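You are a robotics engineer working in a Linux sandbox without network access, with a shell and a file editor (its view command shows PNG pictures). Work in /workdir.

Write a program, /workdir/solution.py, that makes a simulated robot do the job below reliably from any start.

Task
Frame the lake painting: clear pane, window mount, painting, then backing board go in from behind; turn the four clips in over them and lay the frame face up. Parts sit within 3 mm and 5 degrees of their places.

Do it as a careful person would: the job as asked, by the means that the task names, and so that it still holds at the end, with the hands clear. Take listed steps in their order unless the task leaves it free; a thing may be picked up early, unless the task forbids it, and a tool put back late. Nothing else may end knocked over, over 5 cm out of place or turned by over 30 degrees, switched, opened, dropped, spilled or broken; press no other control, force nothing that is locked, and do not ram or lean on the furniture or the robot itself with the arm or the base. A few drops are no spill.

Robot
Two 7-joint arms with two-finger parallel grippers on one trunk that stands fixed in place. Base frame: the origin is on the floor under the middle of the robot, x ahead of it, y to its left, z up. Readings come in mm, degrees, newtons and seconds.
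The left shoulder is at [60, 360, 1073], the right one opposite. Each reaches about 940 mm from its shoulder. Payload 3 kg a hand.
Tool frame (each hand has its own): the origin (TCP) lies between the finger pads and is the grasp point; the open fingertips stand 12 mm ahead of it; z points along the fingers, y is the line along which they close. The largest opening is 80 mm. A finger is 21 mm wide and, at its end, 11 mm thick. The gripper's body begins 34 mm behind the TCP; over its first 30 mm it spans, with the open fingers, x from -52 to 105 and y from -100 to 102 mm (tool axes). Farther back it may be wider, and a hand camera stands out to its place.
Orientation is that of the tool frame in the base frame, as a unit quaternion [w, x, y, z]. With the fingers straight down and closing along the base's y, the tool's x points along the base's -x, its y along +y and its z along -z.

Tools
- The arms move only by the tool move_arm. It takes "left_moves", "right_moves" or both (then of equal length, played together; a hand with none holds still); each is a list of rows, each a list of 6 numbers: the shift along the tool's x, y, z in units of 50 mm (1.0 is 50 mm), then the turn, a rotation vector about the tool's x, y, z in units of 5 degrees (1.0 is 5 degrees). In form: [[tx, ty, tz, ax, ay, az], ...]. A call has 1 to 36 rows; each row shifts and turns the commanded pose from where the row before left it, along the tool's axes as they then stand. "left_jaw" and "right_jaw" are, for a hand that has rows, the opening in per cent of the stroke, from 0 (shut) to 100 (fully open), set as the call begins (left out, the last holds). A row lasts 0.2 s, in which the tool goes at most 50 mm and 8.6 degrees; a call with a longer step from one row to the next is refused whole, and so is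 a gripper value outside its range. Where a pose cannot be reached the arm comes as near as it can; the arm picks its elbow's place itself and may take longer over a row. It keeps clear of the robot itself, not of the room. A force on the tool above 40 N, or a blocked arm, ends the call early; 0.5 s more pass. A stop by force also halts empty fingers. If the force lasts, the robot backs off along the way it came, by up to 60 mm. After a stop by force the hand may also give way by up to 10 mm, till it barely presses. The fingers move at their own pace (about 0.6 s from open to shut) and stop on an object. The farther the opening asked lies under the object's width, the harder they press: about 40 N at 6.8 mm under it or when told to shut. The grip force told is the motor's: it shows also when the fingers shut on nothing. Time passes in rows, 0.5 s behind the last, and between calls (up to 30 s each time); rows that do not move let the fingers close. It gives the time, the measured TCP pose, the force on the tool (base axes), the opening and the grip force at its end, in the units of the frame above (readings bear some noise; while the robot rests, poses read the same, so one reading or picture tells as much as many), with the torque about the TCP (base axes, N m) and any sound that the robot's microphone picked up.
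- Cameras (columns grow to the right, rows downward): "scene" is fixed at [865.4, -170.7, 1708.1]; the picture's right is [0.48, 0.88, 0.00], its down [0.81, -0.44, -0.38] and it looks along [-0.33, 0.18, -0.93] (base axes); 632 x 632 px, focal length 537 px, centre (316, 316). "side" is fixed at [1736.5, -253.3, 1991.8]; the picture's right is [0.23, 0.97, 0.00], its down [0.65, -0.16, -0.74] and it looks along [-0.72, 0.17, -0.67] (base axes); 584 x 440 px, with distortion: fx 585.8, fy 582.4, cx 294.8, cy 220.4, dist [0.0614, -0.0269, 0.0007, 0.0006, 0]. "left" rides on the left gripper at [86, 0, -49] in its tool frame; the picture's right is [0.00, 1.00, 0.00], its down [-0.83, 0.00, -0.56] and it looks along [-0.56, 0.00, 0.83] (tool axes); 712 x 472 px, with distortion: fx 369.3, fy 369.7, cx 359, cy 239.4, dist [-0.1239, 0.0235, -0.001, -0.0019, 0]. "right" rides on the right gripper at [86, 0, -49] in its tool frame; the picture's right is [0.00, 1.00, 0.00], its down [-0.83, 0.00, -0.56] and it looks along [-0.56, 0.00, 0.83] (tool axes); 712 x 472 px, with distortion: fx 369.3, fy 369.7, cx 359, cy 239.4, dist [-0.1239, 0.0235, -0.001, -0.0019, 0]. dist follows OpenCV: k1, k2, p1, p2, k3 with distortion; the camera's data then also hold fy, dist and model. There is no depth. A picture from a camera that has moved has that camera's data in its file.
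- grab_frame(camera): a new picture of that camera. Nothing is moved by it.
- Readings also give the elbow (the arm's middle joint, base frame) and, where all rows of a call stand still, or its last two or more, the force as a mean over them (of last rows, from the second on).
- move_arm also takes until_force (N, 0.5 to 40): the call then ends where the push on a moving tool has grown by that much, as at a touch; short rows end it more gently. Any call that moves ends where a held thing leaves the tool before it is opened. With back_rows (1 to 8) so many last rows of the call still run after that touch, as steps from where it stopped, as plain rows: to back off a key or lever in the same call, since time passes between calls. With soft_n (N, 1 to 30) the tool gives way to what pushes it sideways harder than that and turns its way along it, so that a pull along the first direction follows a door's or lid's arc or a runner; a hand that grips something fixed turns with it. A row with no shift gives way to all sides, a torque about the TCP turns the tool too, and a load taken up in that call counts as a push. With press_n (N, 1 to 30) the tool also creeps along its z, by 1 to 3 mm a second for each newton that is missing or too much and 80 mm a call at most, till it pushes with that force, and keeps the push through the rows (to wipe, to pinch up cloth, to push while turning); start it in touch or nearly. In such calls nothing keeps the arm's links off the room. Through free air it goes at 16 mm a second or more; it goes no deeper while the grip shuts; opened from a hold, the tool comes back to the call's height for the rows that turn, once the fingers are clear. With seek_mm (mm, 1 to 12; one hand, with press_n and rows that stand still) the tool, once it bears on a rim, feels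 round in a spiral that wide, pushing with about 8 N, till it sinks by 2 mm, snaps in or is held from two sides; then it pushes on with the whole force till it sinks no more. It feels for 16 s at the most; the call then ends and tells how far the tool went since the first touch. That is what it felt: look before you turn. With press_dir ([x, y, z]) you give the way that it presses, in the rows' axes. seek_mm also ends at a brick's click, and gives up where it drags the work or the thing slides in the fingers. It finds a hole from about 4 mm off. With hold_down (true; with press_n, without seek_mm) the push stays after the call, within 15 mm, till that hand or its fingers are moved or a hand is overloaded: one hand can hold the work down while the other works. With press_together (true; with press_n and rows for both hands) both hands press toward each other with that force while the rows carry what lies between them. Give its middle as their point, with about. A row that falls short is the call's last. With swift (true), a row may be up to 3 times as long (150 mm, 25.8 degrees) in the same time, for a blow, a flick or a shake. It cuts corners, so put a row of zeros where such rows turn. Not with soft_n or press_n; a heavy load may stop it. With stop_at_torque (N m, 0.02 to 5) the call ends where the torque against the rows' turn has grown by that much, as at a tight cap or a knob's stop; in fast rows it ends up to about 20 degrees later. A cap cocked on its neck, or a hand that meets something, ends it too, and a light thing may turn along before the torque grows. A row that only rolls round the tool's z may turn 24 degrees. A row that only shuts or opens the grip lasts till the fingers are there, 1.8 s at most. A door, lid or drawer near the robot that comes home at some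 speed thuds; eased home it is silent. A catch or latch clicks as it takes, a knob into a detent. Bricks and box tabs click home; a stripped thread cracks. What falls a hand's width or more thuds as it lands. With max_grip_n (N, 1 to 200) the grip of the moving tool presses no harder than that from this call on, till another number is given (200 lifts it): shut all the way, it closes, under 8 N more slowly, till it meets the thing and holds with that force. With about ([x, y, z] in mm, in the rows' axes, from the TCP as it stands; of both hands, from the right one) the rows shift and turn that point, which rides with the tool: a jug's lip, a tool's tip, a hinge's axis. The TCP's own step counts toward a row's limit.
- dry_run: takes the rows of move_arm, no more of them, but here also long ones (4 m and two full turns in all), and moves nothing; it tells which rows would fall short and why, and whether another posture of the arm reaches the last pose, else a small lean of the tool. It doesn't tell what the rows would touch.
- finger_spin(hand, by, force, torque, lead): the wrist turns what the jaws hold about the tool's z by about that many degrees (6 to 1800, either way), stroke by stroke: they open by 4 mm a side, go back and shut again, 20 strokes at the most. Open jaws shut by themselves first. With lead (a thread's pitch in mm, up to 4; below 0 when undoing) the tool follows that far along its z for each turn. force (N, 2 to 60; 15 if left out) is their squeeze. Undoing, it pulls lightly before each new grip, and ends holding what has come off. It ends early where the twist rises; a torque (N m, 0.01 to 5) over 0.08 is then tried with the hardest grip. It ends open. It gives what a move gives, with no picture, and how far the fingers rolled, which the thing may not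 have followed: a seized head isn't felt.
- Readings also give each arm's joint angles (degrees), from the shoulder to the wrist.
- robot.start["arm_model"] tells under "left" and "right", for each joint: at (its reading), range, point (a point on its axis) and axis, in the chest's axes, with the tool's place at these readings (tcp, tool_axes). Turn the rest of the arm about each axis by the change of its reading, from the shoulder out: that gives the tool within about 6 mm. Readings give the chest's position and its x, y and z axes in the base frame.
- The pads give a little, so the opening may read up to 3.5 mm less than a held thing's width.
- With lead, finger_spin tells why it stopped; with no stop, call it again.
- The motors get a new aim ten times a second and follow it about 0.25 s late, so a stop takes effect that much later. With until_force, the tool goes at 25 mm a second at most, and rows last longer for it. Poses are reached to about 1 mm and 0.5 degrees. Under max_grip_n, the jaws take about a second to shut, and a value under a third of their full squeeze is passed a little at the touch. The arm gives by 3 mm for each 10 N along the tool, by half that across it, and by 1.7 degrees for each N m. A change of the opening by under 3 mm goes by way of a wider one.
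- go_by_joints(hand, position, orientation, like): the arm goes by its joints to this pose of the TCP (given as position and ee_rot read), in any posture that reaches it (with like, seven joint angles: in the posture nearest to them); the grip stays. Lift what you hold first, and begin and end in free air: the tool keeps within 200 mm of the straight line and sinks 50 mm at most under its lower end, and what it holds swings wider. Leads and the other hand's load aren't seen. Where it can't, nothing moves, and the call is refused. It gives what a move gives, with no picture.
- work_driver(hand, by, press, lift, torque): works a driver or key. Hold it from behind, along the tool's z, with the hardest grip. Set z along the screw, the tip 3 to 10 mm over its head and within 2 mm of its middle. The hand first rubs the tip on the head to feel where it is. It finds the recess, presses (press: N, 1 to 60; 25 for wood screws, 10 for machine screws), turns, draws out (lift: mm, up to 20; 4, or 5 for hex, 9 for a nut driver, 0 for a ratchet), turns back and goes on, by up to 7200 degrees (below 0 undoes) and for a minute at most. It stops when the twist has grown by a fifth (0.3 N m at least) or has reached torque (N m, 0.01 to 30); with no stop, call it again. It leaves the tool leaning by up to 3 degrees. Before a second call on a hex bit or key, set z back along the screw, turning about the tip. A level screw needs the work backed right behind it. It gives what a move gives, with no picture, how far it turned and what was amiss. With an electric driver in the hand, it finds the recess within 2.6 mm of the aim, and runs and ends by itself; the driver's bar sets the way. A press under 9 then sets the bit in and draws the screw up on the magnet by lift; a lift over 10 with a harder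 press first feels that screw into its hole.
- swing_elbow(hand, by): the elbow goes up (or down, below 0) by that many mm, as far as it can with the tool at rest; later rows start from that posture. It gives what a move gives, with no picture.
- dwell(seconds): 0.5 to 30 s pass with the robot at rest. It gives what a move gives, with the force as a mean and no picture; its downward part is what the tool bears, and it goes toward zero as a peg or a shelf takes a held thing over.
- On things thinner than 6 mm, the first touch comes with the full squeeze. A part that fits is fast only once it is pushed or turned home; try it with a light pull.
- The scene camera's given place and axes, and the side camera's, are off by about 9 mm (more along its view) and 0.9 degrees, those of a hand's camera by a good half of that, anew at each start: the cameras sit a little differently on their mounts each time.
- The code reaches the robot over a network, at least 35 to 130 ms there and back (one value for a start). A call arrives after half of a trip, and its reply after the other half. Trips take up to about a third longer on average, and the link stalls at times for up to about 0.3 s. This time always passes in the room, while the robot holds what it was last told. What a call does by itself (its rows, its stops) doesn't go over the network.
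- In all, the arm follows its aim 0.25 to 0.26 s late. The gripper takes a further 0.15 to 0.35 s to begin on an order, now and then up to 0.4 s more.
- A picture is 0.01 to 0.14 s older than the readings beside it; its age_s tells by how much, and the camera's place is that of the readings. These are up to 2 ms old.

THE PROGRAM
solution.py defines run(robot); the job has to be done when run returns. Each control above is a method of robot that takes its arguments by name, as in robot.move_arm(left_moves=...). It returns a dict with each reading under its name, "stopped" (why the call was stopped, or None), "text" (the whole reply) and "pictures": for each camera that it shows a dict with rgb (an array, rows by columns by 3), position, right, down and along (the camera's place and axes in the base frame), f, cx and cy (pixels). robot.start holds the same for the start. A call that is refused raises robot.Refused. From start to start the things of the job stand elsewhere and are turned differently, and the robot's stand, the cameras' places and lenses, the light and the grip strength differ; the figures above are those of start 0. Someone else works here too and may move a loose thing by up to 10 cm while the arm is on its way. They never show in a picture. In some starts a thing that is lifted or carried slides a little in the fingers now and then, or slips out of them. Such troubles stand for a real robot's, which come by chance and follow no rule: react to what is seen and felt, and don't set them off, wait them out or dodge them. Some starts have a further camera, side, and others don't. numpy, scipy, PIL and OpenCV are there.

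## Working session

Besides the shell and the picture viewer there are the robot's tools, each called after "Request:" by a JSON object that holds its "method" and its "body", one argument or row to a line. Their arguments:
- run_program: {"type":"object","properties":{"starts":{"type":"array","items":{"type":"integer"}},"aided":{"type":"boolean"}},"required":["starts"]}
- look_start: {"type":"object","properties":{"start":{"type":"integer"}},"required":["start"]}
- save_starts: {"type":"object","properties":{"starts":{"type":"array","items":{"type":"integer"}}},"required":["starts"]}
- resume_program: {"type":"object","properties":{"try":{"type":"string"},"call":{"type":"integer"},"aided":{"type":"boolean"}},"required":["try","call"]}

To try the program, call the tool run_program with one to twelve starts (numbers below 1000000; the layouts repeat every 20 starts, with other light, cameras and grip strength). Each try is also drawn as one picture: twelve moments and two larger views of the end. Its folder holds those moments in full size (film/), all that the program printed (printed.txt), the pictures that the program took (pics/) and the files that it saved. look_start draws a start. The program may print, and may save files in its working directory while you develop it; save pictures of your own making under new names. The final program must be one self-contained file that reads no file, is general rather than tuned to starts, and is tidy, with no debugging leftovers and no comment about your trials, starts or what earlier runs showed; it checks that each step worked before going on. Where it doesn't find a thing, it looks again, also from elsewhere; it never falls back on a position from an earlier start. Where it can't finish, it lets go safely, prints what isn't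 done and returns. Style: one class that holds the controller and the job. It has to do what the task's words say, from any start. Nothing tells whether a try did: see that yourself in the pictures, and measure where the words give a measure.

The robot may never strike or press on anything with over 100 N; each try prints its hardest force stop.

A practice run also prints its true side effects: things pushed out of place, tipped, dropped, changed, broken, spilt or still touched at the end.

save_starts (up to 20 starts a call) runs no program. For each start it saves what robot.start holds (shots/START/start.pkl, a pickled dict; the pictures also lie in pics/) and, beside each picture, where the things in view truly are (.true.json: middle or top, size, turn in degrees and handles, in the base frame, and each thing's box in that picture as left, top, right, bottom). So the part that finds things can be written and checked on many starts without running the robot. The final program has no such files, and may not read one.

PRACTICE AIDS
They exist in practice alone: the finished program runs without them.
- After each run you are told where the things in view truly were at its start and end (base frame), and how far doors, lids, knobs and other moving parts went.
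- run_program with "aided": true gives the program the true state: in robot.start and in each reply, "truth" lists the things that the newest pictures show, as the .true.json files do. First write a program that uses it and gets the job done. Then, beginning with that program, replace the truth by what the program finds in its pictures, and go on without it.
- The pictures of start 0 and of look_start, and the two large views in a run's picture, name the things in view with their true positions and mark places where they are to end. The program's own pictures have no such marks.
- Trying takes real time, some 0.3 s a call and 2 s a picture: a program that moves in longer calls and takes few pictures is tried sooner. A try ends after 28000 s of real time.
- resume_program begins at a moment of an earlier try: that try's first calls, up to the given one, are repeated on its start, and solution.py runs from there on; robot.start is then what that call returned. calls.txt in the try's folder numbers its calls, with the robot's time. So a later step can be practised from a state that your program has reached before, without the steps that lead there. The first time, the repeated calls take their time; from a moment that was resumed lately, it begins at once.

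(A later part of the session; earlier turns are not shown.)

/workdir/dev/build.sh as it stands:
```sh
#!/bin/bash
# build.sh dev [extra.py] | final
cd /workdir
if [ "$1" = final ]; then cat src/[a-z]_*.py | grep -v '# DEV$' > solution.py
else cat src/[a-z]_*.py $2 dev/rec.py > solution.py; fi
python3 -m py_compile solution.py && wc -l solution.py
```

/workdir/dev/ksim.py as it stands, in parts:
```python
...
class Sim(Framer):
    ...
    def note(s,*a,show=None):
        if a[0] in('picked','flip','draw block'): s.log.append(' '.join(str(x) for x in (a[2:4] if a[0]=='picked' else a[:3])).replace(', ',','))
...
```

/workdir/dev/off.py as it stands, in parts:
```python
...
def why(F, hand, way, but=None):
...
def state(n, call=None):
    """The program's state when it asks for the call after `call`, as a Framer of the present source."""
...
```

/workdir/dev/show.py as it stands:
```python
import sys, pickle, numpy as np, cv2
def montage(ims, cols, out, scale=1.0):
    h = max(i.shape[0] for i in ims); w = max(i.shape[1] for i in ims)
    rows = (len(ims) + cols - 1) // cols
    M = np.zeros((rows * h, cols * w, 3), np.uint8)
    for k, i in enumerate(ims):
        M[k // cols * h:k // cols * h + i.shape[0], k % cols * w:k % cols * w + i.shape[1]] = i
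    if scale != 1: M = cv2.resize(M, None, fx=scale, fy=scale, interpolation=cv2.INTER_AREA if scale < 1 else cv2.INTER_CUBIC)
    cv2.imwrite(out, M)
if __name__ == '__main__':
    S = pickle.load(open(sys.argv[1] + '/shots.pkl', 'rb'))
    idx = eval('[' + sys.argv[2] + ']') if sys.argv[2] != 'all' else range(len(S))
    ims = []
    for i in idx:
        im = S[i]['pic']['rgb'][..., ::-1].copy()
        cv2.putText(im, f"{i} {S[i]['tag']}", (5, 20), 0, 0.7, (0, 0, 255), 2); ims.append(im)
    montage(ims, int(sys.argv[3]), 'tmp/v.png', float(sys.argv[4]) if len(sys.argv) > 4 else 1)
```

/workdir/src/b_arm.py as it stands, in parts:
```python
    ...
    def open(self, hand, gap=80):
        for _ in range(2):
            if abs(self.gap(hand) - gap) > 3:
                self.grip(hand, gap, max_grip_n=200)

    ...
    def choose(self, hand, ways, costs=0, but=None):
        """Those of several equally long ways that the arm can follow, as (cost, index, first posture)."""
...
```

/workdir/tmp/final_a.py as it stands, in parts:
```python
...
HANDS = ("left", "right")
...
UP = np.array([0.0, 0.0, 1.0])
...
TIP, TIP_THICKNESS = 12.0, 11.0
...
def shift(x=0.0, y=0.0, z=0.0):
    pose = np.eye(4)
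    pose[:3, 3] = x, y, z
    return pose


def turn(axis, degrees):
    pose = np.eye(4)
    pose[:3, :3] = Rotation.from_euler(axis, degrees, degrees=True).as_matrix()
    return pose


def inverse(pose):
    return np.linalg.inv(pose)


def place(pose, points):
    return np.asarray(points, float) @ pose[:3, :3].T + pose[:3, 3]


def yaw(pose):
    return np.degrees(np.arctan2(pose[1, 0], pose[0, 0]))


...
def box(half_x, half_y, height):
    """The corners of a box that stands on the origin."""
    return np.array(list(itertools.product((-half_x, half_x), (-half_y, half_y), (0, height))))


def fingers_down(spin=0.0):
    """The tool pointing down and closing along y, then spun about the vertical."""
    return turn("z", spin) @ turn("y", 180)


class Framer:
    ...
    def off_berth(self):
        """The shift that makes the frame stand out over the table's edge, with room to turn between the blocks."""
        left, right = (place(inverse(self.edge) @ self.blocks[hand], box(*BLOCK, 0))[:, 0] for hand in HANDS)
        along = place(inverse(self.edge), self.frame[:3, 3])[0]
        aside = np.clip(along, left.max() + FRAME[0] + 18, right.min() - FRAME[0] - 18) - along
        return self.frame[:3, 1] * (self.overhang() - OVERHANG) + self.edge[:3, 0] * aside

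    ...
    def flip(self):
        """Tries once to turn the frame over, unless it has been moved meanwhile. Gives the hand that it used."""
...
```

```bash
cd /workdir; python3 dev/sumry.py 036 | sed 's/REFUSED go_by_joints it found no way there; nothing moved/R/g' | cut -c1-260; wc -l tmp/k3.txt; grep FAIL tmp/k3.txt
```

```text
036_start180 |l25 1.3 f0.2 |r17 1.2 S(0 -3 2° 0.97) f-0.5 |l25 1.1 S(1 -4 4° 0.89) f0.7 |r25 2.3 S(-1 -4 -4° 0.97) f-1.6 flip l(-20,180,22,-180,140) landed 0.73 low 22.30
036_start181 |lt1317 1.6 f0.9 |rt-1317 1.2 f1.2 |lt2617 1.3 f-0.0 |rt-1325 2.5 f0.5 flip r(20,180,27,180,140) landed 5.23 low 22.50
036_start182 |l25 1.4 f-0.7 |r17 1.4 f-0.6 |l25 1.2 f-0.8 |r25 2.4 S(-1 -4 2° 1.00) f-1.2 flip l(-20,180,22,-180,140) landed 1.43 low 22.00
036_start183 P-0.7 |l25 1.7 f-0.4 |r17 1.5 f0.1 |l25 1.3 R R R f-0.5 |r25 2.7 f-1.2 flip l(-20,180,22,-180,140) landed 1.93 low 21.80
036_start184 |l25 1.4 f0.5 |r17 1.2 f-1.1 |l25 1.2 f5.5 f0.7 |rt2617 2.5 f-1.7 flip l(-20,180,22,-180,140) landed 1.93 low 22.10
036_start185 |r25 0.9 f-0.4 |r17 1.4 f-0.7 |r25 1.0 f-1.3 |r25 2.5 f-1.5 flip l(20,180,22,-180,140) landed 3.43 low 21.40
036_start187 |l25 1.2 f0.9 |r17 1.2 f-1.0 |l25 1.5 S(-0 -4 -0° 0.84) f-3.2 |r25 2.2 f-1.4 flip l(-20,180,22,-180,140) landed 3.33 low 21.40
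036_start188 |l25 1.5 f0.7 |r17 1.4 S(0 -4 4° 0.97) f-0.2 |l25 1.4 f0.2 |r25 2.3 f-1.8 flip l(20,180,22,-180,140) landed 2.03 low 21.90
036_start190 |l25 1.5 f0.0 |r17 1.4 f0.1 |l25 1.2 f-0.0 |r25 2.6 f0.0 flip l(-20,180,22,-180,140) landed 1.23 low 21.90
036_start191 |l25 1.4 f0.1 |r17 1.6 f0.3 |l25 1.5 S(-1 -4 5° 1.00) S(-0 -4 0° 0.76) f!-2.7 S(0 4 -0° 0.97) f4.0 f0.5 |r25 2.6 S(-1 -3 4° 0.92) f-1.7 flip l(20,180,22,-180,140) landed 1.83 low 21.90
036_start193 P-1.0 |l25 1.4 f-0.5 |r17 1.0 S(-0 -2 2° 1.00) f-0.5 |l25 1.4 f-0.3 |r25 2.5 f-1.7 flip l(-20,180,22,-180,140) landed 3.93 low 21.40
036_start199 |l25 1.5 S(-1 -3 3° 1.00) f-0.8 |r17 1.4 f-0.7 |l25 1.1 CAUGHT9/25 S(-0 -3 4° 0.97) f-0.9 |r25 2.1 S(0 -3 -3° 0.97) f-1.6 flip l(20,180,22,-180,140) landed 2.73 low 21.50
10 tmp/k3.txt
```

```bash
cd /workdir && cat > tmp/x.py <<'EOF'


class Test(Framer):
    once = set()

    def first(self, key):
        new = key not in self.once; self.once.add(key)
        if new: self.note("TEST", key)
        return new

    def insert(self, name):
        if name == "window mount" and self.first("frame1"): self.frame = self.frame @ shift(15, -75) @ turn("z", 8)
        if name == "painting" and self.first("block"): self.blocks["left"] = self.blocks["left"] @ shift(-40, -70) @ turn("z", -10)
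        super().insert(name)

    def set_foot(self, hand, hold, name):
        return super().set_foot(hand, hold, name)

    def seat(self, hand, name):
        if name == "clear pane" and self.first("seat"): self.frame = self.frame @ shift(25, 55)
        return super().seat(hand, name)

    def lead_clip(self, poses):
        if self.first("clip"):
            by = self.frame @ shift(30, 45) @ inverse(self.frame); poses = [by @ p for p in poses]; self.frame = by @ self.frame
        return super().lead_clip(poses)

    def turn_over(self):
        self.first("flip"); self.frame = shift(*self.off_berth()) @ self.frame; self.flip()
        super().turn_over()

    def lay_down(self, hand, land, leave):
        if int(self.robot.start["left_position"][0]) % 2 and self.first("give up"):
            raise RuntimeError("forced")
        return super().lay_down(hand, land, leave)


def run(robot):
    Test(robot).run()
EOF
dev/build.sh dev tmp/x.py
```

```text
1508 solution.py
```

Request:
{"method": "run_program", "body": {
  "starts": [186,189,192,196]
}}

```text
start 186: the program ran to its end; ended at 755 s after 451 calls; force stops 0; side effects: none; picture: runs/037_start186/film.png
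truly, at the start (base frame, mm): picture frame middle [568.0, -26.0, 769.0], turned -41.0 degrees; clear pane middle [436.0, 178.0, 829.0], turned -78.0 degrees; window mount middle [764.0, -238.0, 829.0], turned -23.0 degrees; lake painting middle [479.0, 188.0, 829.0], turned -78.0 degrees; backing board middle [781.0, -197.0, 829.0], turned -23.0 degrees; sponge middle [622.0, 236.0, 776.0]; kitchen scale tare button middle [544.0, 254.0, 779.0], slid to -0.0 (shut 0.0, open 2.0); eraser middle [704.0, 166.0, 766.0], turned -20.0 degrees; kitchen scale middle [566.0, 354.0, 769.0], turned -45.0 degrees; slotted block middle [454.0, 182.0, 771.0], turned -78.0 degrees; front frame clip middle [614.0, 33.0, 782.0], turned to 0.0 degrees (shut 0.0, open 90.0); slotted block middle [771.0, -221.0, 771.0], turned -23.0 degrees; left frame clip middle [489.0, 36.0, 782.0], turned to 0.0 degrees (shut 0.0, open 90.0); right frame clip middle [647.0, -89.0, 782.0], turned to 0.0 degrees (shut 0.0, open 90.0); back frame clip middle [522.0, -86.0, 782.0], turned to 0.0 degrees (shut 0.0, open 90.0); steel ruler middle [757.0, 36.0, 761.0], turned -43.0 degrees
truly, at the end (base frame, mm): picture frame middle [581.0, -15.0, 779.0], turned 136.0 degrees; clear pane middle [581.0, -16.0, 778.0], turned 136.0 degrees; window mount middle [581.0, -14.0, 776.0], turned 136.0 degrees; lake painting middle [582.0, -14.0, 774.0], turned 136.0 degrees; backing board middle [582.0, -14.0, 771.0], turned 136.0 degrees; back frame clip middle [532.0, -66.0, 766.0], turned to 89.9 degrees (shut 0.0, open 90.0); left frame clip middle [650.0, -82.0, 766.0], turned to 90.0 degrees (shut 0.0, open 90.0); front frame clip middle [630.0, 36.0, 766.0], turned to 90.0 degrees (shut 0.0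, open 90.0); right frame clip middle [512.0, 52.0, 766.0], turned to 90.0 degrees (shut 0.0, open 90.0); steel ruler middle [757.0, 36.0, 761.0], turned -43.0 degrees; pencil middle [803.0, 53.0, 763.0], turned -48.0 degrees; slotted block middle [771.0, -221.0, 771.0], turned -23.0 degrees; eraser middle [704.0, 166.0, 766.0], turned -20.0 degrees; slotted block middle [454.0, 182.0, 771.0], turned -78.0 degrees; sponge middle [622.0, 236.0, 776.0]; kitchen scale tare button middle [544.0, 254.0, 779.0], slid to -0.0 (shut 0.0, open 2.0)
truly, parts that move: kitchen scale tare button slides from 0 (shut) to 2 (open) mm: -0 at the start, -0 to -0 on the way, -0 at the end; front frame clip turns from 0 (shut) to 90 (open) degrees: 0 at the start, 0 to 90 on the way, 90 at the end; left frame clip turns from 0 (shut) to 90 (open) degrees: 0 at the start, 0 to 90 on the way, 90 at the end; right frame clip turns from 0 (shut) to 90 (open) degrees: 0 at the start, 0 to 90 on the way, 90 at the end; back frame clip turns from 0 (shut) to 90 (open) degrees: 0 at the start, 0 to 90 on the way, 89.9 at the end; water mister trigger turns from 0 (shut) to 20 (open) degrees: -0 at the start, -0 to -0 on the way, -0 at the end
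Stopped: forced.
Not done: the frame does not lie face up.

start 189: the program ran to its end; ended at 781 s after 462 calls; force stops 0; side effects: none; picture: runs/037_start189/film.png
truly, at the start (base frame, mm): picture frame middle [609.0, -67.0, 769.0], turned -48.0 degrees; clear pane middle [459.0, 89.0, 829.0], turned -14.0 degrees; window mount middle [796.0, -322.0, 829.0], turned -41.0 degrees; lake painting middle [469.0, 132.0, 829.0], turned -14.0 degrees; backing board middle [825.0, -289.0, 829.0], turned -41.0 degrees; kitchen scale tare button middle [614.0, 183.0, 779.0], slid to -0.0 (shut 0.0, open 2.0); slotted block middle [463.0, 107.0, 771.0], turned -14.0 degrees; left frame clip middle [539.0, 4.0, 782.0], turned to 0.0 degrees (shut 0.0, open 90.0); sponge middle [692.0, 165.0, 776.0]; front frame clip middle [662.0, -14.0, 782.0], turned to 0.0 degrees (shut 0.0, open 90.0); kitchen scale middle [636.0, 283.0, 769.0], turned -45.0 degrees; eraser middle [774.0, 95.0, 766.0], turned -20.0 degrees; back frame clip middle [557.0, -121.0, 782.0], turned to 0.0 degrees (shut 0.0, open 90.0); right frame clip middle [680.0, -139.0, 782.0], turned to 0.0 degrees (shut 0.0, open 90.0); steel ruler middle [827.0, -35.0, 761.0], turned -43.0 degrees; water mister middle [764.0, 467.0, 872.0], turned -105.0 degrees
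truly, at the end (base frame, mm): picture frame middle [621.0, -58.0, 779.0], turned 136.0 degrees; clear pane middle [621.0, -56.0, 778.0], turned 136.0 degrees; window mount middle [621.0, -57.0, 776.0], turned 136.0 degrees; lake painting middle [622.0, -57.0, 774.0], turned 136.0 degrees; backing board middle [622.0, -58.0, 771.0], turned 136.0 degrees; back frame clip middle [572.0, -109.0, 766.0], turned to 89.4 degrees (shut 0.0, open 90.0); left frame clip middle [691.0, -124.0, 766.0], turned to 89.8 degrees (shut 0.0, open 90.0); front frame clip middle [670.0, -7.0, 766.0], turned to 90.0 degrees (shut 0.0, open 90.0); right frame clip middle [551.0, 9.0, 766.0], turned to 90.0 degrees (shut 0.0, open 90.0); steel ruler middle [827.0, -35.0, 761.0], turned -43.0 degrees; slotted block middle [463.0, 107.0, 771.0], turned -14.0 degrees; eraser middle [774.0, 95.0, 766.0], turned -20.0 degrees; sponge middle [692.0, 165.0, 776.0]; kitchen scale tare button middle [614.0, 183.0, 779.0], slid to -0.0 (shut 0.0, open 2.0); pencil middle [874.0, -18.0, 763.0], turned -48.0 degrees; slotted block middle [816.0, -293.0, 771.0], turned -44.0 degrees
truly, parts that move: kitchen scale tare button slides from 0 (shut) to 2 (open) mm: -0 at the start, -0 to -0 on the way, -0 at the end; left frame clip turns from 0 (shut) to 90 (open) degrees: 0 at the start, 0 to 90 on the way, 89.8 at the end; front frame clip turns from 0 (shut) to 90 (open) degrees: 0 at the start, 0 to 90 on the way, 90 at the end; back frame clip turns from 0 (shut) to 90 (open) degrees: 0 at the start, 0 to 89.9 on the way, 89.4 at the end; right frame clip turns from 0 (shut) to 90 (open) degrees: 0 at the start, 0 to 90 on the way, 90 at the end; water mister trigger turns from 0 (shut) to 20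 (open) degrees: -0 at the start, -0 to -0 on the way, -0 at the end
Stopped: forced.
Not done: the frame does not lie face up.

start 192: the program ran to its end; ended at 216 s after 122 calls; force stops 0; side effects: none; picture: runs/037_start192/film.png
truly, at the start (base frame, mm): 
truly, at the end (base frame, mm): picture frame middle [696.0, -31.0, 769.0], turned -46.0 degrees; clear pane middle [697.0, -30.0, 769.0], turned -46.0 degrees; window mount middle [846.0, -214.0, 829.0], turned -50.0 degrees; lake painting middle [572.0, 156.0, 829.0], turned -80.0 degrees; backing board middle [879.0, -186.0, 829.0], turned -50.0 degrees; water mister middle [799.0, 502.0, 872.0], turned -105.0 degrees
truly, parts that move: back frame clip turns from 0 (shut) to 90 (open) degrees: 0 at the start, 0 to 0 on the way, 0 at the end; left frame clip turns from 0 (shut) to 90 (open) degrees: 0 at the start, 0 to 0 on the way, 0 at the end; front frame clip turns from 0 (shut) to 90 (open) degrees: 0 at the start, 0 to 0 on the way, 0 at the end; right frame clip turns from 0 (shut) to 90 (open) degrees: 0 at the start, 0 to 0 on the way, 0 at the end; kitchen scale tare button slides from 0 (shut) to 2 (open) mm: -0 at the start, -0 to -0 on the way, -0 at the end; water mister trigger turns from 0 (shut) to 20 (open) degrees: -0 at the start, -0 to -0 on the way, -0 at the end
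Stopped: no arm has a free way to where it is needed.
Not done: the clear pane is not in the frame; the window mount is not in the frame; the painting is not in the frame; the backing board is not in the frame; the clips are not all turned in; the frame does not lie face up.

start 196: the program ran to its end; ended at 806 s after 482 calls; force stops 0; side effects: none; picture: runs/037_start196/film.png
truly, at the start (base frame, mm): 
truly, at the end (base frame, mm): picture frame middle [536.0, 60.0, 779.0], turned 90.0 degrees; clear pane middle [537.0, 60.0, 778.0], turned 90.0 degrees; window mount middle [536.0, 61.0, 776.0], turned 90.0 degrees; lake painting middle [536.0, 60.0, 774.0], turned 90.0 degrees; backing board middle [537.0, 60.0, 771.0], turned 90.0 degrees; slotted block middle [542.0, 298.0, 771.0], turned -70.0 degrees
truly, parts that move: back frame clip turns from 0 (shut) to 90 (open) degrees: 0 at the start, 0 to 90 on the way, 88.9 at the end; left frame clip turns from 0 (shut) to 90 (open) degrees: 0 at the start, 0 to 89.8 on the way, 89.7 at the end; front frame clip turns from 0 (shut) to 90 (open) degrees: 0 at the start, 0 to 89.7 on the way, 89.6 at the end; right frame clip turns from 0 (shut) to 90 (open) degrees: 0 at the start, 0 to 89.9 on the way, 89.9 at the end; kitchen scale tare button slides from 0 (shut) to 2 (open) mm: -0 at the start, -0 to -0 on the way, -0 at the end
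The painting is framed.
```

```bash
cd /workdir && python3 dev/sumry.py 037 | sed 's/REFUSED go_by_joints it found no way there; nothing moved/R/g' | cut -c1-400; tail -32 runs/037_start192/notes.txt | cut -c1-170; grep -n -A22 "TEST frame1" runs/037_start189/notes.txt | cut -c1-130
```

```text
037_start186 |l25 1.3 R R f0.1 TEST seat P17.7 TEST frame1 |r17 1.2 f-0.0 TEST block |l25 1.3 f-1.0 |r25 2.4 f-1.3 TEST clip TEST flip flip l(-20,180,22,-180,140) flip l(-20,180,22,-180,140) TEST give up RuntimeError: forced
037_start189 |l25 1.8 S(-0 -1 1° 0.87) f0.2 TEST seat P17.9 TEST frame1 |r17 1.5 f1.1 TEST block |l25 1.6 f0.1 |r25 2.6 CAUGHT5/28 R S(6 -21 -0° 0.92) f-1.7 TEST clip TEST flip flip l(-20,180,22,-180,140) flip l(-20,180,22,-180,140) TEST give up RuntimeError: forced
037_start192 P-0.9 |l25 1.5 f-0.3 TEST seat RuntimeError: no arm has a free way to where it is needed
037_start196 |l25 1.5 S(-0 -3 4° 0.97) f0.4 TEST seat P17.7 TEST frame1 |r17 1.3 S(-0 -5 -5° 1.00) f-0.7 TEST block |l25 1.2 CAUGHT1/25 S(-0 -3 4° 1.00) f4.9 f0.0 |r25 2.3 f-1.1 TEST clip TEST flip flip r(20,0,22,180,140) flip r(20,0,22,180,140) landed 7.33 low 20.20
[118 t=208] reach 8 [('left', 0, 10), ('left', 7, 11), ('left', 1, 11), ('left', 0, 11), ('left', 7, 12)]
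[118 t=208] via left 10 769.37
[120 t=213] reach 72 []
[120 t=213] Traceback (most recent call last):
  File "solution.py", line 1390, in run
    self.insert(name)
    ~~~~~~~~~~~^^^^^^
  File "solution.py", line 1419, in insert
    super().insert(name)
    ~~~~~~~~~~~~~~^^^^^^
  File "solution.py", line 1120, in insert
    if np.linalg.norm(place(inverse(self.frame), self.tool(hand)[:3, 3])[:2]) < 170 and self.seat(hand, name):
                                                                                        ~~~~~~~~~^^^^^^^^^^^^
  File "solution.py", line 1426, in seat
    return super().seat(hand, name)
           ~~~~~~~~~~~~^^^^^^^^^^^^
  File "solution.py", line 1092, in seat
    left, right = (self.probe((x, -42, top), hand) for x in (-68, 68))
    ^^^^^^^^^^^
  File "solution.py", line 1092, in <genexpr>
    left, right = (self.probe((x, -42, top), hand) for x in (-68, 68))
                   ~~~~~~~~~~^^^^^^^^^^^^^^^^^^^^^
  File "solution.py", line 816, in probe
    hand, (touching,) = self.fingertips([spot], hand)
                        ~~~~~~~~~~~~~~~^^^^^^^^^^^^^^
  File "solution.py", line 810, in fingertips
    hand, index = self.try_reach(ways, costs, [hand]) or self.reach(ways, costs)
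                                                         ~~~~~~~~~~^^^^^^^^^^^^^
  File "solution.py", line 420, in reach
    raise RuntimeError("no arm has a free way to where it is needed")
RuntimeError: no arm has a free way to where it is needed

85:[131 t=206] TEST frame1
86-[131 t=206] reach 8 [('left', 0, 12), ('left', 6, 13), ('left', 7, 13), ('left', 5, 13), ('left', 7, 13)]
87-[133 t=212] reach 66 [('right', 36, 5), ('right', 36, 8), ('right', 3, 17), ('right', 3, 19), ('right', 37, 21)]
88-[140 t=223] stands [0. 0. 1. 1. 1. 1. 1. 1. 1. 1.] [1. 1. 1. 1. 1. 1. 1. 1. 1. 1.] #24
89-[144 t=229] picked window mount right (34, 0, 180, 17.0) 1.50 20.20
90-[146 t=246] reach 288 [('left', 19, 14), ('left', 19, 15), ('left', 19, 15), ('left', 22, 16), ('left', 18, 16)]
91-[148 t=253] observe [  0 130 255] 0.00 0.00
92-[151 t=256] sheet [ 0.34 -0.08] -0.15 1.00 38 1.00 #25
93-[151 t=256] frame left [610.86 -66.17 777.76] -47.59 28 1.00 #26
94-[151 t=256] reach 8 [('left', 0, 9), ('left', 2, 10), ('left', 1, 11), ('left', 1, 11), ('left', 1, 11)]
95-[154 t=264] reach 288 [('left', 157, 24), ('left', 158, 25), ('left', 156, 26), ('left', 157, 26), ('left', 165, 26)]
96-[156 t=270] observe [-130  130  255] 0.00 0.00
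97-[158 t=271] sheet [0.99 0.02] -0.18 1.00 38 1.00 #27
98-[158 t=271] frame left [611.12 -67.37 776.93] -47.69 31 0.97 #28
99-[162 t=276] sheet [-0.22 -0.08] 0.01 0.97 37 0.97 #29
100-[162 t=276] frame left [611.21 -67.34 777.25] -47.79 28 0.90 #30
101-[164]    stop move_arm: stopped in row 9 (right hand): the force on the tool changed by as much as was asked; the commanded po
102-[164 t=280] floor True 1.15 [0.7, -0.4, 0.5]
103-[169 t=285] wall [0.22 1.28 1.  ] [0.26 0.58 0.2 ]
104-[174 t=296] reach 8 [('left', 0, 7), ('left', 7, 8), ('left', 6, 8), ('left', 7, 8), ('left', 5, 8)]
105-[176 t=300] reach 72 [('right', 0, 10), ('right', 66, 10), ('right', 6, 11), ('right', 12, 11), ('right', 12, 11)]
106-[176 t=300] via right 10 139.74
107-[181]    stop move_arm: stopped in row 10 (right hand): the force on the tool changed by as much as was asked; the commanded p
```

```bash
cd /workdir && grep -n -A14 "TEST seat" runs/037_start192/notes.txt | cut -c1-170; cat > tmp/t22.py <<'EOF'
exec(open('dev/off.py').read())
VERBOSE=False
F=state('37.192',120)
print(F.frame[:3,3],yaw(F.frame),F.slots,{h:(b[:3,3],yaw(b)) for h,b in F.blocks.items()})
for x in (-68,68):
    leans = [(0, 0), (-20, 0), (20, 0), (0, 15), (0, -15), (-32, 0)]
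    stances = [fingers_down(spin) @ turn("yx", lean) for spin in range(0, 360, 30) for lean in leans]
    ways=[]
    for stance in stances:
        tip = place(stance, box(10.5, TIP_THICKNESS, TIP))[:, 2].min()
        way = [shift(*spot - UP * tip) @ stance for spot in place(F.frame, [(x,-42,10.4)])]
        ways.append([shift(z=60) @ way[0], *way, shift(z=60) @ way[-1]])
    print(x,way[0][:3,3],[len(F.choose(h,ways)) for h in HANDS])
    if x==68:
        for i in (0,6,12): why(F,'right',ways[i])
EOF
python3 tmp/t22.py | cut -c1-200
```

```text
68:[109 t=193] TEST seat
69-[109 t=193] reach 8 [('right', 0, 12), ('right', 3, 12), ('right', 1, 12), ('right', 3, 12), ('right', 2, 12)]
70-[109 t=193] via right 10 645.64
71-[113 t=200] reach 72 [('left', 0, 12), ('left', 0, 13), ('left', 54, 14), ('left', 36, 16), ('left', 54, 16)]
72-[117]    stop move_arm: stopped in row 10 (left hand): the force on the tool changed by as much as was asked; the commanded pose now l
73-[117 t=207] probe left 0.20 [-0.4, -0.2, -0.1]
74-[118 t=208] reach 72 []
75-[118 t=208] reach 8 [('left', 0, 10), ('left', 7, 11), ('left', 1, 11), ('left', 0, 11), ('left', 7, 12)]
76-[118 t=208] via left 10 769.37
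77-[120 t=213] reach 72 []
78-[120 t=213] Traceback (most recent call last):
79-  File "solution.py", line 1390, in run
80-    self.insert(name)
81-    ~~~~~~~~~~~^^^^^^
82-  File "solution.py", line 1419, in insert
Stopped: no arm has a free way to where it is needed.
[751.98 -10.98 759.8 ] -46.063137503286256 {'window mount': ('right', -1), 'painting': ('left', 1), 'backing board': ('right', 1)} {'right': (array([ 860.55, -201.83,  759.8 ]), np.float64(-50.0946009
-68 [674.56   8.84 785.94] [88, 91]
68 [768.92 -89.09 785.94] [0, 0]
right [ 11  55  14  69 -14  58  27] dies 0/7 spare 44 clear -18 ball 9 -18 q [ 12  55  14  69 -14  58  27]
right [ 33  56 -18  69  17  58  13] dies 0/7 spare 43 clear -18 ball 9 -18 q [ 32  56 -17  69  17  58  13]
right [17 54  5 69 -5 57 23] dies 0/7 spare 45 clear -18 ball 9 -18 q [17 54  5 69 -5 57 23]
right [ 38  58 -27  68  26  60   9] dies 0/7 spare 41 clear -18 ball 9 -18 q [ 38  58 -27  68  26  60   9]
right [ 34  56 -19  69  19  58  12] dies 0/7 spare 43 clear -18 ball 9 -18 q [ 33  56 -19  69  19  58  13]
right [  6  57  23  68 -22  59  31] dies 0/7 spare 42 clear -18 ball 9 -18 q [  6  57  23  68 -22  59  31]
right [ 11  55  14  69 -14  58  -3] dies 0/7 spare 44 clear -18 ball 21 -18 q [ 11  55  14  69 -14  58  -3]
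right [ 30  55 -14  69  13  58 -15] dies 0/7 spare 44 clear -18 ball 21 -18 q [ 30  55 -13  69  13  58 -15]
right [15 55  9 69 -9 57 -5] dies 0/7 spare 44 clear -18 ball 21 -18 q [15 55  9 69 -9 57 -5]
right [ 37  57 -24  68  24  59 -20] dies 0/7 spare 42 clear -18 ball 21 -18 q [ 37  57 -24  68  23  59 -19]
right [ 34  56 -20  69  20  58 -18] dies 0/7 spare 43 clear -18 ball 21 -18 q [ 34  56 -20  69  19  58 -18]
right [  5  57  24  68 -24  59   1] dies 0/7 spare 42 clear -18 ball 21 -18 q [  5  57  24  68 -23  59   1]
right [ 11  55  14  69 -14  58 -33] dies 0/7 spare 44 clear -18 ball 21 -18 q [ 11  55  14  69 -14  58 -33]
right [ 27  55 -10  69   9  57 -43] dies 0/7 spare 44 clear -18 ball 21 -18 q [ 27  55  -9  69   9  57 -43]
right [ 12  55  13  69 -13  58 -33] dies 0/7 spare 44 clear -18 ball 21 -18 q [ 12  55  13  69 -13  57 -33]
right [ 35  57 -22  68  22  59 -49] dies 0/7 spare 42 clear -18 ball 21 -18 q [ 35  57 -22  68  21  59 -49]
right [  4  57  25  68 -25  59 -28] dies 0/7 spare 42 clear -18 ball 21 -18 q [  5  57  25  68 -24  59 -28]
```

```bash
cd /workdir && dev/build.sh final && cmp solution.py tmp/final_a.py && grep -nE "note\(|DEV|_traceback|pickle|open\(['\"]|truth" solution.py; grep -nE "^\s*#" solution.py | cut -c1-150; wc -l tmp/k3.txt; grep FAIL tmp/k3.txt
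```

```text
1371 solution.py
20:# The things: half lengths and heights in mm.
32:# A sheet is carried with its foot just above the clips, to this place over the frame (y, z), and goes in at a slope.
34:# It is held this far from its top edge, the deeper the better; the mount has only its border to be held by.
36:# Where along that edge it can be held, and how far the hand then tilts in the sheet's plane (degrees).
38:# Little more than this force (N) pushes the frame or a block along.
40:# To be taken up, the frame stands out this far over the table's edge. It is held this far from its own edge,
41:# and turned round this far above the table.
44:# The hand: fingertips, camera and the balls (x, y, z, radius) that wrap it, in the tool's axes.
52:# Where forearms and hands keep out, as boxes (middle, half lengths) from the chest: the robot's own plate and
53:# arm feet, and the unseen room behind and beside it.
56:# Farther than this behind the frame's middle, other things of this height may stand.
135:    # ---- Readings and moves ----
229:    # ---- The arms' model, and ways through free air ----
426:    # ---- Pictures ----
607:    # ---- Finding the things ----
830:    # ---- Laying the sheets in ----
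1104:    # ---- The clips ----
1173:    # ---- Turning the frame over ----
1338:    # ---- The job ----
29 tmp/k3.txt
```

Request:
{"method": "run_program", "body": {
  "starts": [200,201,202,203,204,205,206,207,208,209]
}}

```text
start 200: the program ran to its end; ended at 695 s after 395 calls; force stops 0; side effects: none; picture: runs/038_start200/film.png
truly, at the start (base frame, mm): picture frame middle [673.0, 25.0, 769.0], turned -45.0 degrees; clear pane middle [491.0, 190.0, 829.0], turned -43.0 degrees; window mount middle [813.0, -158.0, 829.0], turned -44.0 degrees; lake painting middle [521.0, 223.0, 829.0], turned -43.0 degrees; backing board middle [843.0, -126.0, 829.0], turned -44.0 degrees; back frame clip middle [623.0, -31.0, 782.0], turned to 0.0 degrees (shut 0.0, open 90.0); right frame clip middle [747.0, -43.0, 782.0], turned to 0.0 degrees (shut 0.0, open 90.0); slotted block middle [503.0, 204.0, 771.0], turned -43.0 degrees; slotted block middle [826.0, -144.0, 771.0], turned -44.0 degrees; kitchen scale tare button middle [650.0, 289.0, 779.0], slid to -0.0 (shut 0.0, open 2.0); left frame clip middle [599.0, 93.0, 782.0], turned to 0.0 degrees (shut 0.0, open 90.0); kitchen scale middle [672.0, 389.0, 769.0], turned -45.0 degrees; sponge middle [728.0, 271.0, 776.0]; front frame clip middle [723.0, 81.0, 782.0], turned to 0.0 degrees (shut 0.0, open 90.0); eraser middle [810.0, 202.0, 766.0], turned -20.0 degrees; steel ruler middle [863.0, 71.0, 761.0], turned -43.0 degrees
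truly, at the end (base frame, mm): picture frame middle [678.0, 25.0, 779.0], turned 138.0 degrees; clear pane middle [678.0, 25.0, 778.0], turned 138.0 degrees; window mount middle [678.0, 25.0, 776.0], turned 138.0 degrees; lake painting middle [678.0, 25.0, 774.0], turned 138.0 degrees; backing board middle [678.0, 25.0, 771.0], turned 138.0 degrees; water mister trigger middle [807.0, 603.0, 940.0], turned to -0.0 degrees (shut 0.0, open 20.0); kitchen scale middle [672.0, 389.0, 769.0], turned -45.0 degrees; water mister middle [799.0, 573.0, 872.0], turned -105.0 degrees
truly, parts that move: back frame clip turns from 0 (shut) to 90 (open) degrees: 0 at the start, 0 to 90 on the way, 89.6 at the end; right frame clip turns from 0 (shut) to 90 (open) degrees: 0 at the start, 0 to 89.6 on the way, 89.6 at the end; kitchen scale tare button slides from 0 (shut) to 2 (open) mm: -0 at the start, -0 to -0 on the way, -0 at the end; left frame clip turns from 0 (shut) to 90 (open) degrees: 0 at the start, 0 to 89.9 on the way, 89.7 at the end; front frame clip turns from 0 (shut) to 90 (open) degrees: 0 at the start, 0 to 90 on the way, 89.7 at the end; water mister trigger turns from 0 (shut) to 20 (open) degrees: -0 at the start, -0 to -0 on the way, -0 at the end
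The painting is framed.

start 201: the program ran to its end; ended at 755 s after 411 calls; force stops 0; side effects: none; picture: runs/038_start201/film.png
truly, at the start (base frame, mm): 
truly, at the end (base frame, mm): picture frame middle [737.0, -1.0, 779.0], turned 88.0 degrees; clear pane middle [738.0, -1.0, 778.0], turned 88.0 degrees; window mount middle [738.0, -2.0, 776.0], turned 88.0 degrees; lake painting middle [738.0, -1.0, 774.0], turned 88.0 degrees; backing board middle [738.0, -2.0, 771.0], turned 88.0 degrees
truly, parts that move: back frame clip turns from 0 (shut) to 90 (open) degrees: 0 at the start, 0 to 90 on the way, 89.6 at the end; left frame clip turns from 0 (shut) to 90 (open) degrees: 0 at the start, 0 to 90 on the way, 90 at the end; front frame clip turns from 0 (shut) to 90 (open) degrees: 0 at the start, 0 to 90 on the way, 89.3 at the end; right frame clip turns from 0 (shut) to 90 (open) degrees: 0 at the start, 0 to 89.4 on the way, 89.3 at the end; kitchen scale tare button slides from 0 (shut) to 2 (open) mm: -0 at the start, -0 to -0 on the way, -0 at the end; paper tin lid turns from 0 (shut) to 150 (open) degrees: -0 at the start, -0 to -0 on the way, -0 at the end
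The painting is framed.

start 202: the program ran to its end; ended at 721 s after 408 calls; force stops 0; side effects: none; picture: runs/038_start202/film.png
truly, at the start (base frame, mm): 
truly, at the end (base frame, mm): picture frame middle [550.0, -61.0, 779.0], turned 134.0 degrees; clear pane middle [550.0, -62.0, 778.0], turned 134.0 degrees; window mount middle [549.0, -61.0, 776.0], turned 134.0 degrees; lake painting middle [549.0, -61.0, 774.0], turned 134.0 degrees; backing board middle [550.0, -62.0, 771.0], turned 134.0 degrees; water mister middle [657.0, 502.0, 872.0], turned -105.0 degrees; kitchen scale middle [530.0, 318.0, 769.0], turned -45.0 degrees
truly, parts that move: back frame clip turns from 0 (shut) to 90 (open) degrees: 0 at the start, 0 to 89.9 on the way, 87 at the end; right frame clip turns from 0 (shut) to 90 (open) degrees: 0 at the start, 0 to 90 on the way, 90 at the end; front frame clip turns from 0 (shut) to 90 (open) degrees: 0 at the start, 0 to 90 on the way, 89.8 at the end; left frame clip turns from 0 (shut) to 90 (open) degrees: 0 at the start, 0 to 89.2 on the way, 89.2 at the end; kitchen scale tare button slides from 0 (shut) to 2 (open) mm: -0 at the start, -0 to -0 on the way, -0 at the end
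The painting is framed.

start 203: the program ran to its end; ended at 690 s after 387 calls; force stops 0; side effects: none; picture: runs/038_start203/film.png
truly, at the start (base frame, mm): picture frame middle [577.0, -64.0, 769.0], turned -39.0 degrees; clear pane middle [416.0, 91.0, 829.0], turned -40.0 degrees; window mount middle [739.0, -246.0, 829.0], turned -42.0 degrees; lake painting middle [444.0, 125.0, 829.0], turned -40.0 degrees; backing board middle [768.0, -213.0, 829.0], turned -42.0 degrees; kitchen scale tare button middle [544.0, 183.0, 779.0], slid to -0.0 (shut 0.0, open 2.0); sponge middle [622.0, 165.0, 776.0]; kitchen scale middle [566.0, 283.0, 769.0], turned -45.0 degrees; slotted block middle [428.0, 105.0, 771.0], turned -40.0 degrees; left frame clip middle [496.0, -4.0, 782.0], turned to 0.0 degrees (shut 0.0, open 90.0); front frame clip middle [621.0, -3.0, 782.0], turned to 0.0 degrees (shut 0.0, open 90.0); eraser middle [704.0, 96.0, 766.0], turned -20.0 degrees; water mister middle [693.0, 467.0, 872.0], turned -105.0 degrees; water mister trigger middle [701.0, 497.0, 940.0], turned to -0.0 degrees (shut 0.0, open 20.0); back frame clip middle [533.0, -125.0, 782.0], turned to 0.0 degrees (shut 0.0, open 90.0); slotted block middle [752.0, -232.0, 771.0], turned -42.0 degrees
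truly, at the end (base frame, mm): picture frame middle [553.0, -89.0, 779.0], turned 135.0 degrees; clear pane middle [553.0, -88.0, 778.0], turned 135.0 degrees; window mount middle [553.0, -88.0, 776.0], turned 135.0 degrees; lake painting middle [553.0, -88.0, 774.0], turned 135.0 degrees; backing board middle [553.0, -88.0, 771.0], turned 135.0 degrees; water mister middle [693.0, 467.0, 872.0], turned -105.0 degrees; kitchen scale middle [566.0, 283.0, 769.0], turned -45.0 degrees
truly, parts that move: kitchen scale tare button slides from 0 (shut) to 2 (open) mm: -0 at the start, -0 to -0 on the way, -0 at the end; left frame clip turns from 0 (shut) to 90 (open) degrees: 0 at the start, 0 to 90 on the way, 90 at the end; front frame clip turns from 0 (shut) to 90 (open) degrees: 0 at the start, 0 to 90 on the way, 89.7 at the end; water mister trigger turns from 0 (shut) to 20 (open) degrees: -0 at the start, -0 to -0 on the way, -0 at the end; back frame clip turns from 0 (shut) to 90 (open) degrees: 0 at the start, 0 to 90 on the way, 88.9 at the end; right frame clip turns from 0 (shut) to 90 (open) degrees: 0 at the start, 0 to 89.9 on the way, 89.9 at the end
The painting is framed.

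start 204: the program ran to its end; ended at 712 s after 399 calls; force stops 0; side effects: none; picture: runs/038_start204/film.png
truly, at the start (base frame, mm): picture frame middle [711.0, 41.0, 769.0], turned -47.0 degrees; clear pane middle [523.0, 223.0, 829.0], turned -43.0 degrees; window mount middle [835.0, -166.0, 829.0], turned -56.0 degrees; lake painting middle [553.0, 255.0, 829.0], turned -43.0 degrees; backing board middle [871.0, -142.0, 829.0], turned -56.0 degrees; kitchen scale tare button middle [650.0, 289.0, 779.0], slid to -0.0 (shut 0.0, open 2.0); slotted block middle [535.0, 236.0, 771.0], turned -43.0 degrees; sponge middle [728.0, 271.0, 776.0]; kitchen scale middle [672.0, 389.0, 769.0], turned -45.0 degrees; left frame clip middle [639.0, 111.0, 782.0], turned to 0.0 degrees (shut 0.0, open 90.0); back frame clip middle [659.0, -14.0, 782.0], turned to 0.0 degrees (shut 0.0, open 90.0); eraser middle [810.0, 202.0, 766.0], turned -20.0 degrees; front frame clip middle [763.0, 95.0, 782.0], turned to 0.0 degrees (shut 0.0, open 90.0); right frame clip middle [783.0, -30.0, 782.0], turned to 0.0 degrees (shut 0.0, open 90.0); slotted block middle [850.0, -156.0, 771.0], turned -56.0 degrees; water mister trigger middle [807.0, 603.0, 940.0], turned to -0.0 degrees (shut 0.0, open 20.0)
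truly, at the end (base frame, mm): picture frame middle [672.0, 5.0, 779.0], turned 137.0 degrees; clear pane middle [673.0, 6.0, 778.0], turned 137.0 degrees; window mount middle [673.0, 6.0, 776.0], turned 137.0 degrees; lake painting middle [673.0, 5.0, 774.0], turned 137.0 degrees; backing board middle [673.0, 6.0, 771.0], turned 137.0 degrees; kitchen scale middle [672.0, 389.0, 769.0], turned -45.0 degrees; water mister middle [799.0, 573.0, 872.0], turned -105.0 degrees
truly, parts that move: kitchen scale tare button slides from 0 (shut) to 2 (open) mm: -0 at the start, -0 to -0 on the way, -0 at the end; left frame clip turns from 0 (shut) to 90 (open) degrees: 0 at the start, 0 to 90 on the way, 90 at the end; back frame clip turns from 0 (shut) to 90 (open) degrees: 0 at the start, 0 to 90 on the way, 89.7 at the end; front frame clip turns from 0 (shut) to 90 (open) degrees: 0 at the start, 0 to 89.9 on the way, 89.6 at the end; right frame clip turns from 0 (shut) to 90 (open) degrees: 0 at the start, 0 to 90 on the way, 90 at the end; water mister trigger turns from 0 (shut) to 20 (open) degrees: -0 at the start, -0 to -0 on the way, -0 at the end
The painting is framed.

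start 205: the program ran to its end; ended at 701 s after 388 calls; force stops 0; side effects: none; picture: runs/038_start205/film.png
truly, at the start (base frame, mm): picture frame middle [583.0, 28.0, 769.0], turned -49.0 degrees; clear pane middle [311.0, 179.0, 829.0], turned -79.0 degrees; window mount middle [697.0, -203.0, 829.0], turned -47.0 degrees; lake painting middle [354.0, 187.0, 829.0], turned -79.0 degrees; backing board middle [729.0, -172.0, 829.0], turned -47.0 degrees; kitchen scale tare button middle [508.0, 289.0, 779.0], slid to -0.0 (shut 0.0, open 2.0); sponge middle [586.0, 271.0, 776.0]; kitchen scale middle [530.0, 389.0, 769.0], turned -45.0 degrees; left frame clip middle [514.0, 101.0, 782.0], turned to 0.0 degrees (shut 0.0, open 90.0); eraser middle [668.0, 202.0, 766.0], turned -20.0 degrees; slotted block middle [710.0, -190.0, 771.0], turned -47.0 degrees; front frame clip middle [637.0, 81.0, 782.0], turned to 0.0 degrees (shut 0.0, open 90.0); slotted block middle [329.0, 183.0, 771.0], turned -79.0 degrees; right frame clip middle [652.0, -45.0, 782.0], turned to 0.0 degrees (shut 0.0, open 90.0); back frame clip middle [529.0, -24.0, 782.0], turned to 0.0 degrees (shut 0.0, open 90.0); water mister trigger middle [665.0, 603.0, 940.0], turned to -0.0 degrees (shut 0.0, open 20.0)
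truly, at the end (base frame, mm): picture frame middle [542.0, -9.0, 779.0], turned 135.0 degrees; clear pane middle [543.0, -8.0, 778.0], turned 135.0 degrees; window mount middle [543.0, -8.0, 776.0], turned 135.0 degrees; lake painting middle [543.0, -9.0, 774.0], turned 135.0 degrees; backing board middle [543.0, -8.0, 771.0], turned 135.0 degrees; water mister trigger middle [665.0, 603.0, 940.0], turned to -0.0 degrees (shut 0.0, open 20.0); water mister middle [657.0, 573.0, 872.0], turned -105.0 degrees; kitchen scale middle [530.0, 389.0, 769.0], turned -45.0 degrees; kitchen scale tare button middle [508.0, 289.0, 779.0], slid to -0.0 (shut 0.0, open 2.0)
truly, parts that move: kitchen scale tare button slides from 0 (shut) to 2 (open) mm: -0 at the start, -0 to -0 on the way, -0 at the end; left frame clip turns from 0 (shut) to 90 (open) degrees: 0 at the start, 0 to 89.9 on the way, 89.8 at the end; front frame clip turns from 0 (shut) to 90 (open) degrees: 0 at the start, 0 to 90 on the way, 89.5 at the end; right frame clip turns from 0 (shut) to 90 (open) degrees: 0 at the start, 0 to 89.8 on the way, 89.8 at the end; back frame clip turns from 0 (shut) to 90 (open) degrees: 0 at the start, 0 to 90 on the way, 89.7 at the end; water mister trigger turns from 0 (shut) to 20 (open) degrees: -0 at the start, -0 to -0 on the way, -0 at the end
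The painting is framed.

start 206: the program ran to its end; ended at 699 s after 400 calls; force stops 0; side effects: none; picture: runs/038_start206/film.png
truly, at the start (base frame, mm): picture frame middle [568.0, -27.0, 769.0], turned -41.0 degrees; clear pane middle [436.0, 178.0, 829.0], turned -78.0 degrees; window mount middle [764.0, -238.0, 829.0], turned -23.0 degrees; lake painting middle [479.0, 187.0, 829.0], turned -78.0 degrees; backing board middle [781.0, -198.0, 829.0], turned -23.0 degrees; sponge middle [622.0, 236.0, 776.0]; kitchen scale tare button middle [544.0, 254.0, 779.0], slid to -0.0 (shut 0.0, open 2.0); back frame clip middle [522.0, -86.0, 782.0], turned to 0.0 degrees (shut 0.0, open 90.0); eraser middle [704.0, 166.0, 766.0], turned -20.0 degrees; right frame clip middle [647.0, -89.0, 782.0], turned to 0.0 degrees (shut 0.0, open 90.0); front frame clip middle [614.0, 33.0, 782.0], turned to 0.0 degrees (shut 0.0, open 90.0); slotted block middle [771.0, -221.0, 771.0], turned -23.0 degrees; slotted block middle [454.0, 182.0, 771.0], turned -78.0 degrees; left frame clip middle [489.0, 36.0, 782.0], turned to 0.0 degrees (shut 0.0, open 90.0); kitchen scale middle [566.0, 354.0, 769.0], turned -45.0 degrees; steel ruler middle [757.0, 35.0, 761.0], turned -43.0 degrees
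truly, at the end (base frame, mm): picture frame middle [561.0, -26.0, 779.0], turned 136.0 degrees; clear pane middle [561.0, -24.0, 778.0], turned 136.0 degrees; window mount middle [561.0, -25.0, 776.0], turned 136.0 degrees; lake painting middle [561.0, -25.0, 774.0], turned 136.0 degrees; backing board middle [561.0, -25.0, 771.0], turned 136.0 degrees; water mister trigger middle [701.0, 567.0, 940.0], turned to -0.0 degrees (shut 0.0, open 20.0); water mister middle [693.0, 537.0, 872.0], turned -105.0 degrees; kitchen scale middle [566.0, 354.0, 769.0], turned -45.0 degrees; kitchen scale tare button middle [544.0, 254.0, 779.0], slid to -0.0 (shut 0.0, open 2.0)
truly, parts that move: kitchen scale tare button slides from 0 (shut) to 2 (open) mm: -0 at the start, -0 to -0 on the way, -0 at the end; back frame clip turns from 0 (shut) to 90 (open) degrees: 0 at the start, 0 to 89.9 on the way, 89 at the end; right frame clip turns from 0 (shut) to 90 (open) degrees: 0 at the start, 0 to 90 on the way, 90 at the end; front frame clip turns from 0 (shut) to 90 (open) degrees: 0 at the start, 0 to 90 on the way, 89.6 at the end; left frame clip turns from 0 (shut) to 90 (open) degrees: 0 at the start, 0 to 89.8 on the way, 89.8 at the end; water mister trigger turns from 0 (shut) to 20 (open) degrees: -0 at the start, -0 to -0 on the way, -0 at the end
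The painting is framed.

start 207: the program ran to its end; ended at 727 s after 385 calls; force stops 0; side effects: none; picture: runs/038_start207/film.png
truly, at the start (base frame, mm): 
truly, at the end (base frame, mm): picture frame middle [537.0, -4.0, 779.0], turned 136.0 degrees; clear pane middle [538.0, -4.0, 778.0], turned 136.0 degrees; window mount middle [538.0, -4.0, 776.0], turned 136.0 degrees; lake painting middle [537.0, -3.0, 774.0], turned 136.0 degrees; backing board middle [538.0, -3.0, 771.0], turned 136.0 degrees; water mister middle [657.0, 573.0, 872.0], turned -105.0 degrees; kitchen scale middle [530.0, 389.0, 769.0], turned -45.0 degrees; kitchen scale tare button middle [508.0, 289.0, 779.0], slid to -0.0 (shut 0.0, open 2.0)
truly, parts that move: back frame clip turns from 0 (shut) to 90 (open) degrees: 0 at the start, 0 to 89.5 on the way, 89.5 at the end; left frame clip turns from 0 (shut) to 90 (open) degrees: 0 at the start, 0 to 90 on the way, 90 at the end; front frame clip turns from 0 (shut) to 90 (open) degrees: 0 at the start, 0 to 89.1 on the way, 88.8 at the end; right frame clip turns from 0 (shut) to 90 (open) degrees: 0 at the start, 0 to 90 on the way, 90 at the end; kitchen scale tare button slides from 0 (shut) to 2 (open) mm: -0 at the start, -0 to -0 on the way, -0 at the end; water mister trigger turns from 0 (shut) to 20 (open) degrees: -0 at the start, -0 to -0 on the way, -0 at the end
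The painting is framed.

start 208: the program ran to its end; ended at 719 s after 402 calls; force stops 0; side effects: none; picture: runs/038_start208/film.png
truly, at the start (base frame, mm): 
truly, at the end (base frame, mm): picture frame middle [545.0, -49.0, 779.0], turned 131.0 degrees; clear pane middle [546.0, -49.0, 778.0], turned 131.0 degrees; window mount middle [545.0, -50.0, 776.0], turned 131.0 degrees; lake painting middle [545.0, -49.0, 774.0], turned 131.0 degrees; backing board middle [545.0, -49.0, 771.0], turned 131.0 degrees; water mister middle [657.0, 502.0, 872.0], turned -105.0 degrees; kitchen scale middle [530.0, 318.0, 769.0], turned -45.0 degrees
truly, parts that move: back frame clip turns from 0 (shut) to 90 (open) degrees: 0 at the start, 0 to 90 on the way, 88.9 at the end; left frame clip turns from 0 (shut) to 90 (open) degrees: 0 at the start, 0 to 90 on the way, 90 at the end; front frame clip turns from 0 (shut) to 90 (open) degrees: 0 at the start, 0 to 90 on the way, 89.4 at the end; right frame clip turns from 0 (shut) to 90 (open) degrees: 0 at the start, 0 to 90 on the way, 89.7 at the end; kitchen scale tare button slides from 0 (shut) to 2 (open) mm: -0 at the start, -0 to -0 on the way, -0 at the end
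The painting is framed.

start 209: the program ran to its end; ended at 691 s after 388 calls; force stops 0; side effects: none; picture: runs/038_start209/film.png
truly, at the start (base frame, mm): picture frame middle [610.0, -67.0, 769.0], turned -48.0 degrees; clear pane middle [459.0, 89.0, 829.0], turned -14.0 degrees; window mount middle [796.0, -322.0, 829.0], turned -41.0 degrees; lake painting middle [469.0, 132.0, 829.0], turned -14.0 degrees; backing board middle [825.0, -289.0, 829.0], turned -41.0 degrees; back frame clip middle [557.0, -121.0, 782.0], turned to 0.0 degrees (shut 0.0, open 90.0); kitchen scale tare button middle [614.0, 183.0, 779.0], slid to -0.0 (shut 0.0, open 2.0); left frame clip middle [539.0, 4.0, 782.0], turned to 0.0 degrees (shut 0.0, open 90.0); sponge middle [692.0, 165.0, 776.0]; front frame clip middle [662.0, -13.0, 782.0], turned to 0.0 degrees (shut 0.0, open 90.0); right frame clip middle [680.0, -138.0, 782.0], turned to 0.0 degrees (shut 0.0, open 90.0); slotted block middle [463.0, 107.0, 771.0], turned -14.0 degrees; kitchen scale middle [636.0, 283.0, 769.0], turned -45.0 degrees; eraser middle [774.0, 96.0, 766.0], turned -20.0 degrees; slotted block middle [808.0, -308.0, 771.0], turned -41.0 degrees; steel ruler middle [827.0, -35.0, 761.0], turned -43.0 degrees
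truly, at the end (base frame, mm): picture frame middle [610.0, -71.0, 779.0], turned 136.0 degrees; clear pane middle [609.0, -71.0, 778.0], turned 136.0 degrees; window mount middle [609.0, -71.0, 776.0], turned 136.0 degrees; lake painting middle [609.0, -70.0, 774.0], turned 136.0 degrees; backing board middle [610.0, -70.0, 771.0], turned 136.0 degrees; water mister trigger middle [771.0, 497.0, 940.0], turned to -0.0 degrees (shut 0.0, open 20.0); water mister middle [763.0, 467.0, 872.0], turned -105.0 degrees
truly, parts that move: back frame clip turns from 0 (shut) to 90 (open) degrees: 0 at the start, 0 to 89.5 on the way, 88.7 at the end; kitchen scale tare button slides from 0 (shut) to 2 (open) mm: -0 at the start, -0 to -0 on the way, -0 at the end; left frame clip turns from 0 (shut) to 90 (open) degrees: 0 at the start, 0 to 90 on the way, 89.9 at the end; front frame clip turns from 0 (shut) to 90 (open) degrees: 0 at the start, 0 to 90 on the way, 89.8 at the end; right frame clip turns from 0 (shut) to 90 (open) degrees: 0 at the start, 0 to 90 on the way, 90 at the end; water mister trigger turns from 0 (shut) to 20 (open) degrees: -0 at the start, -0 to -0 on the way, -0 at the end
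The painting is framed.
```

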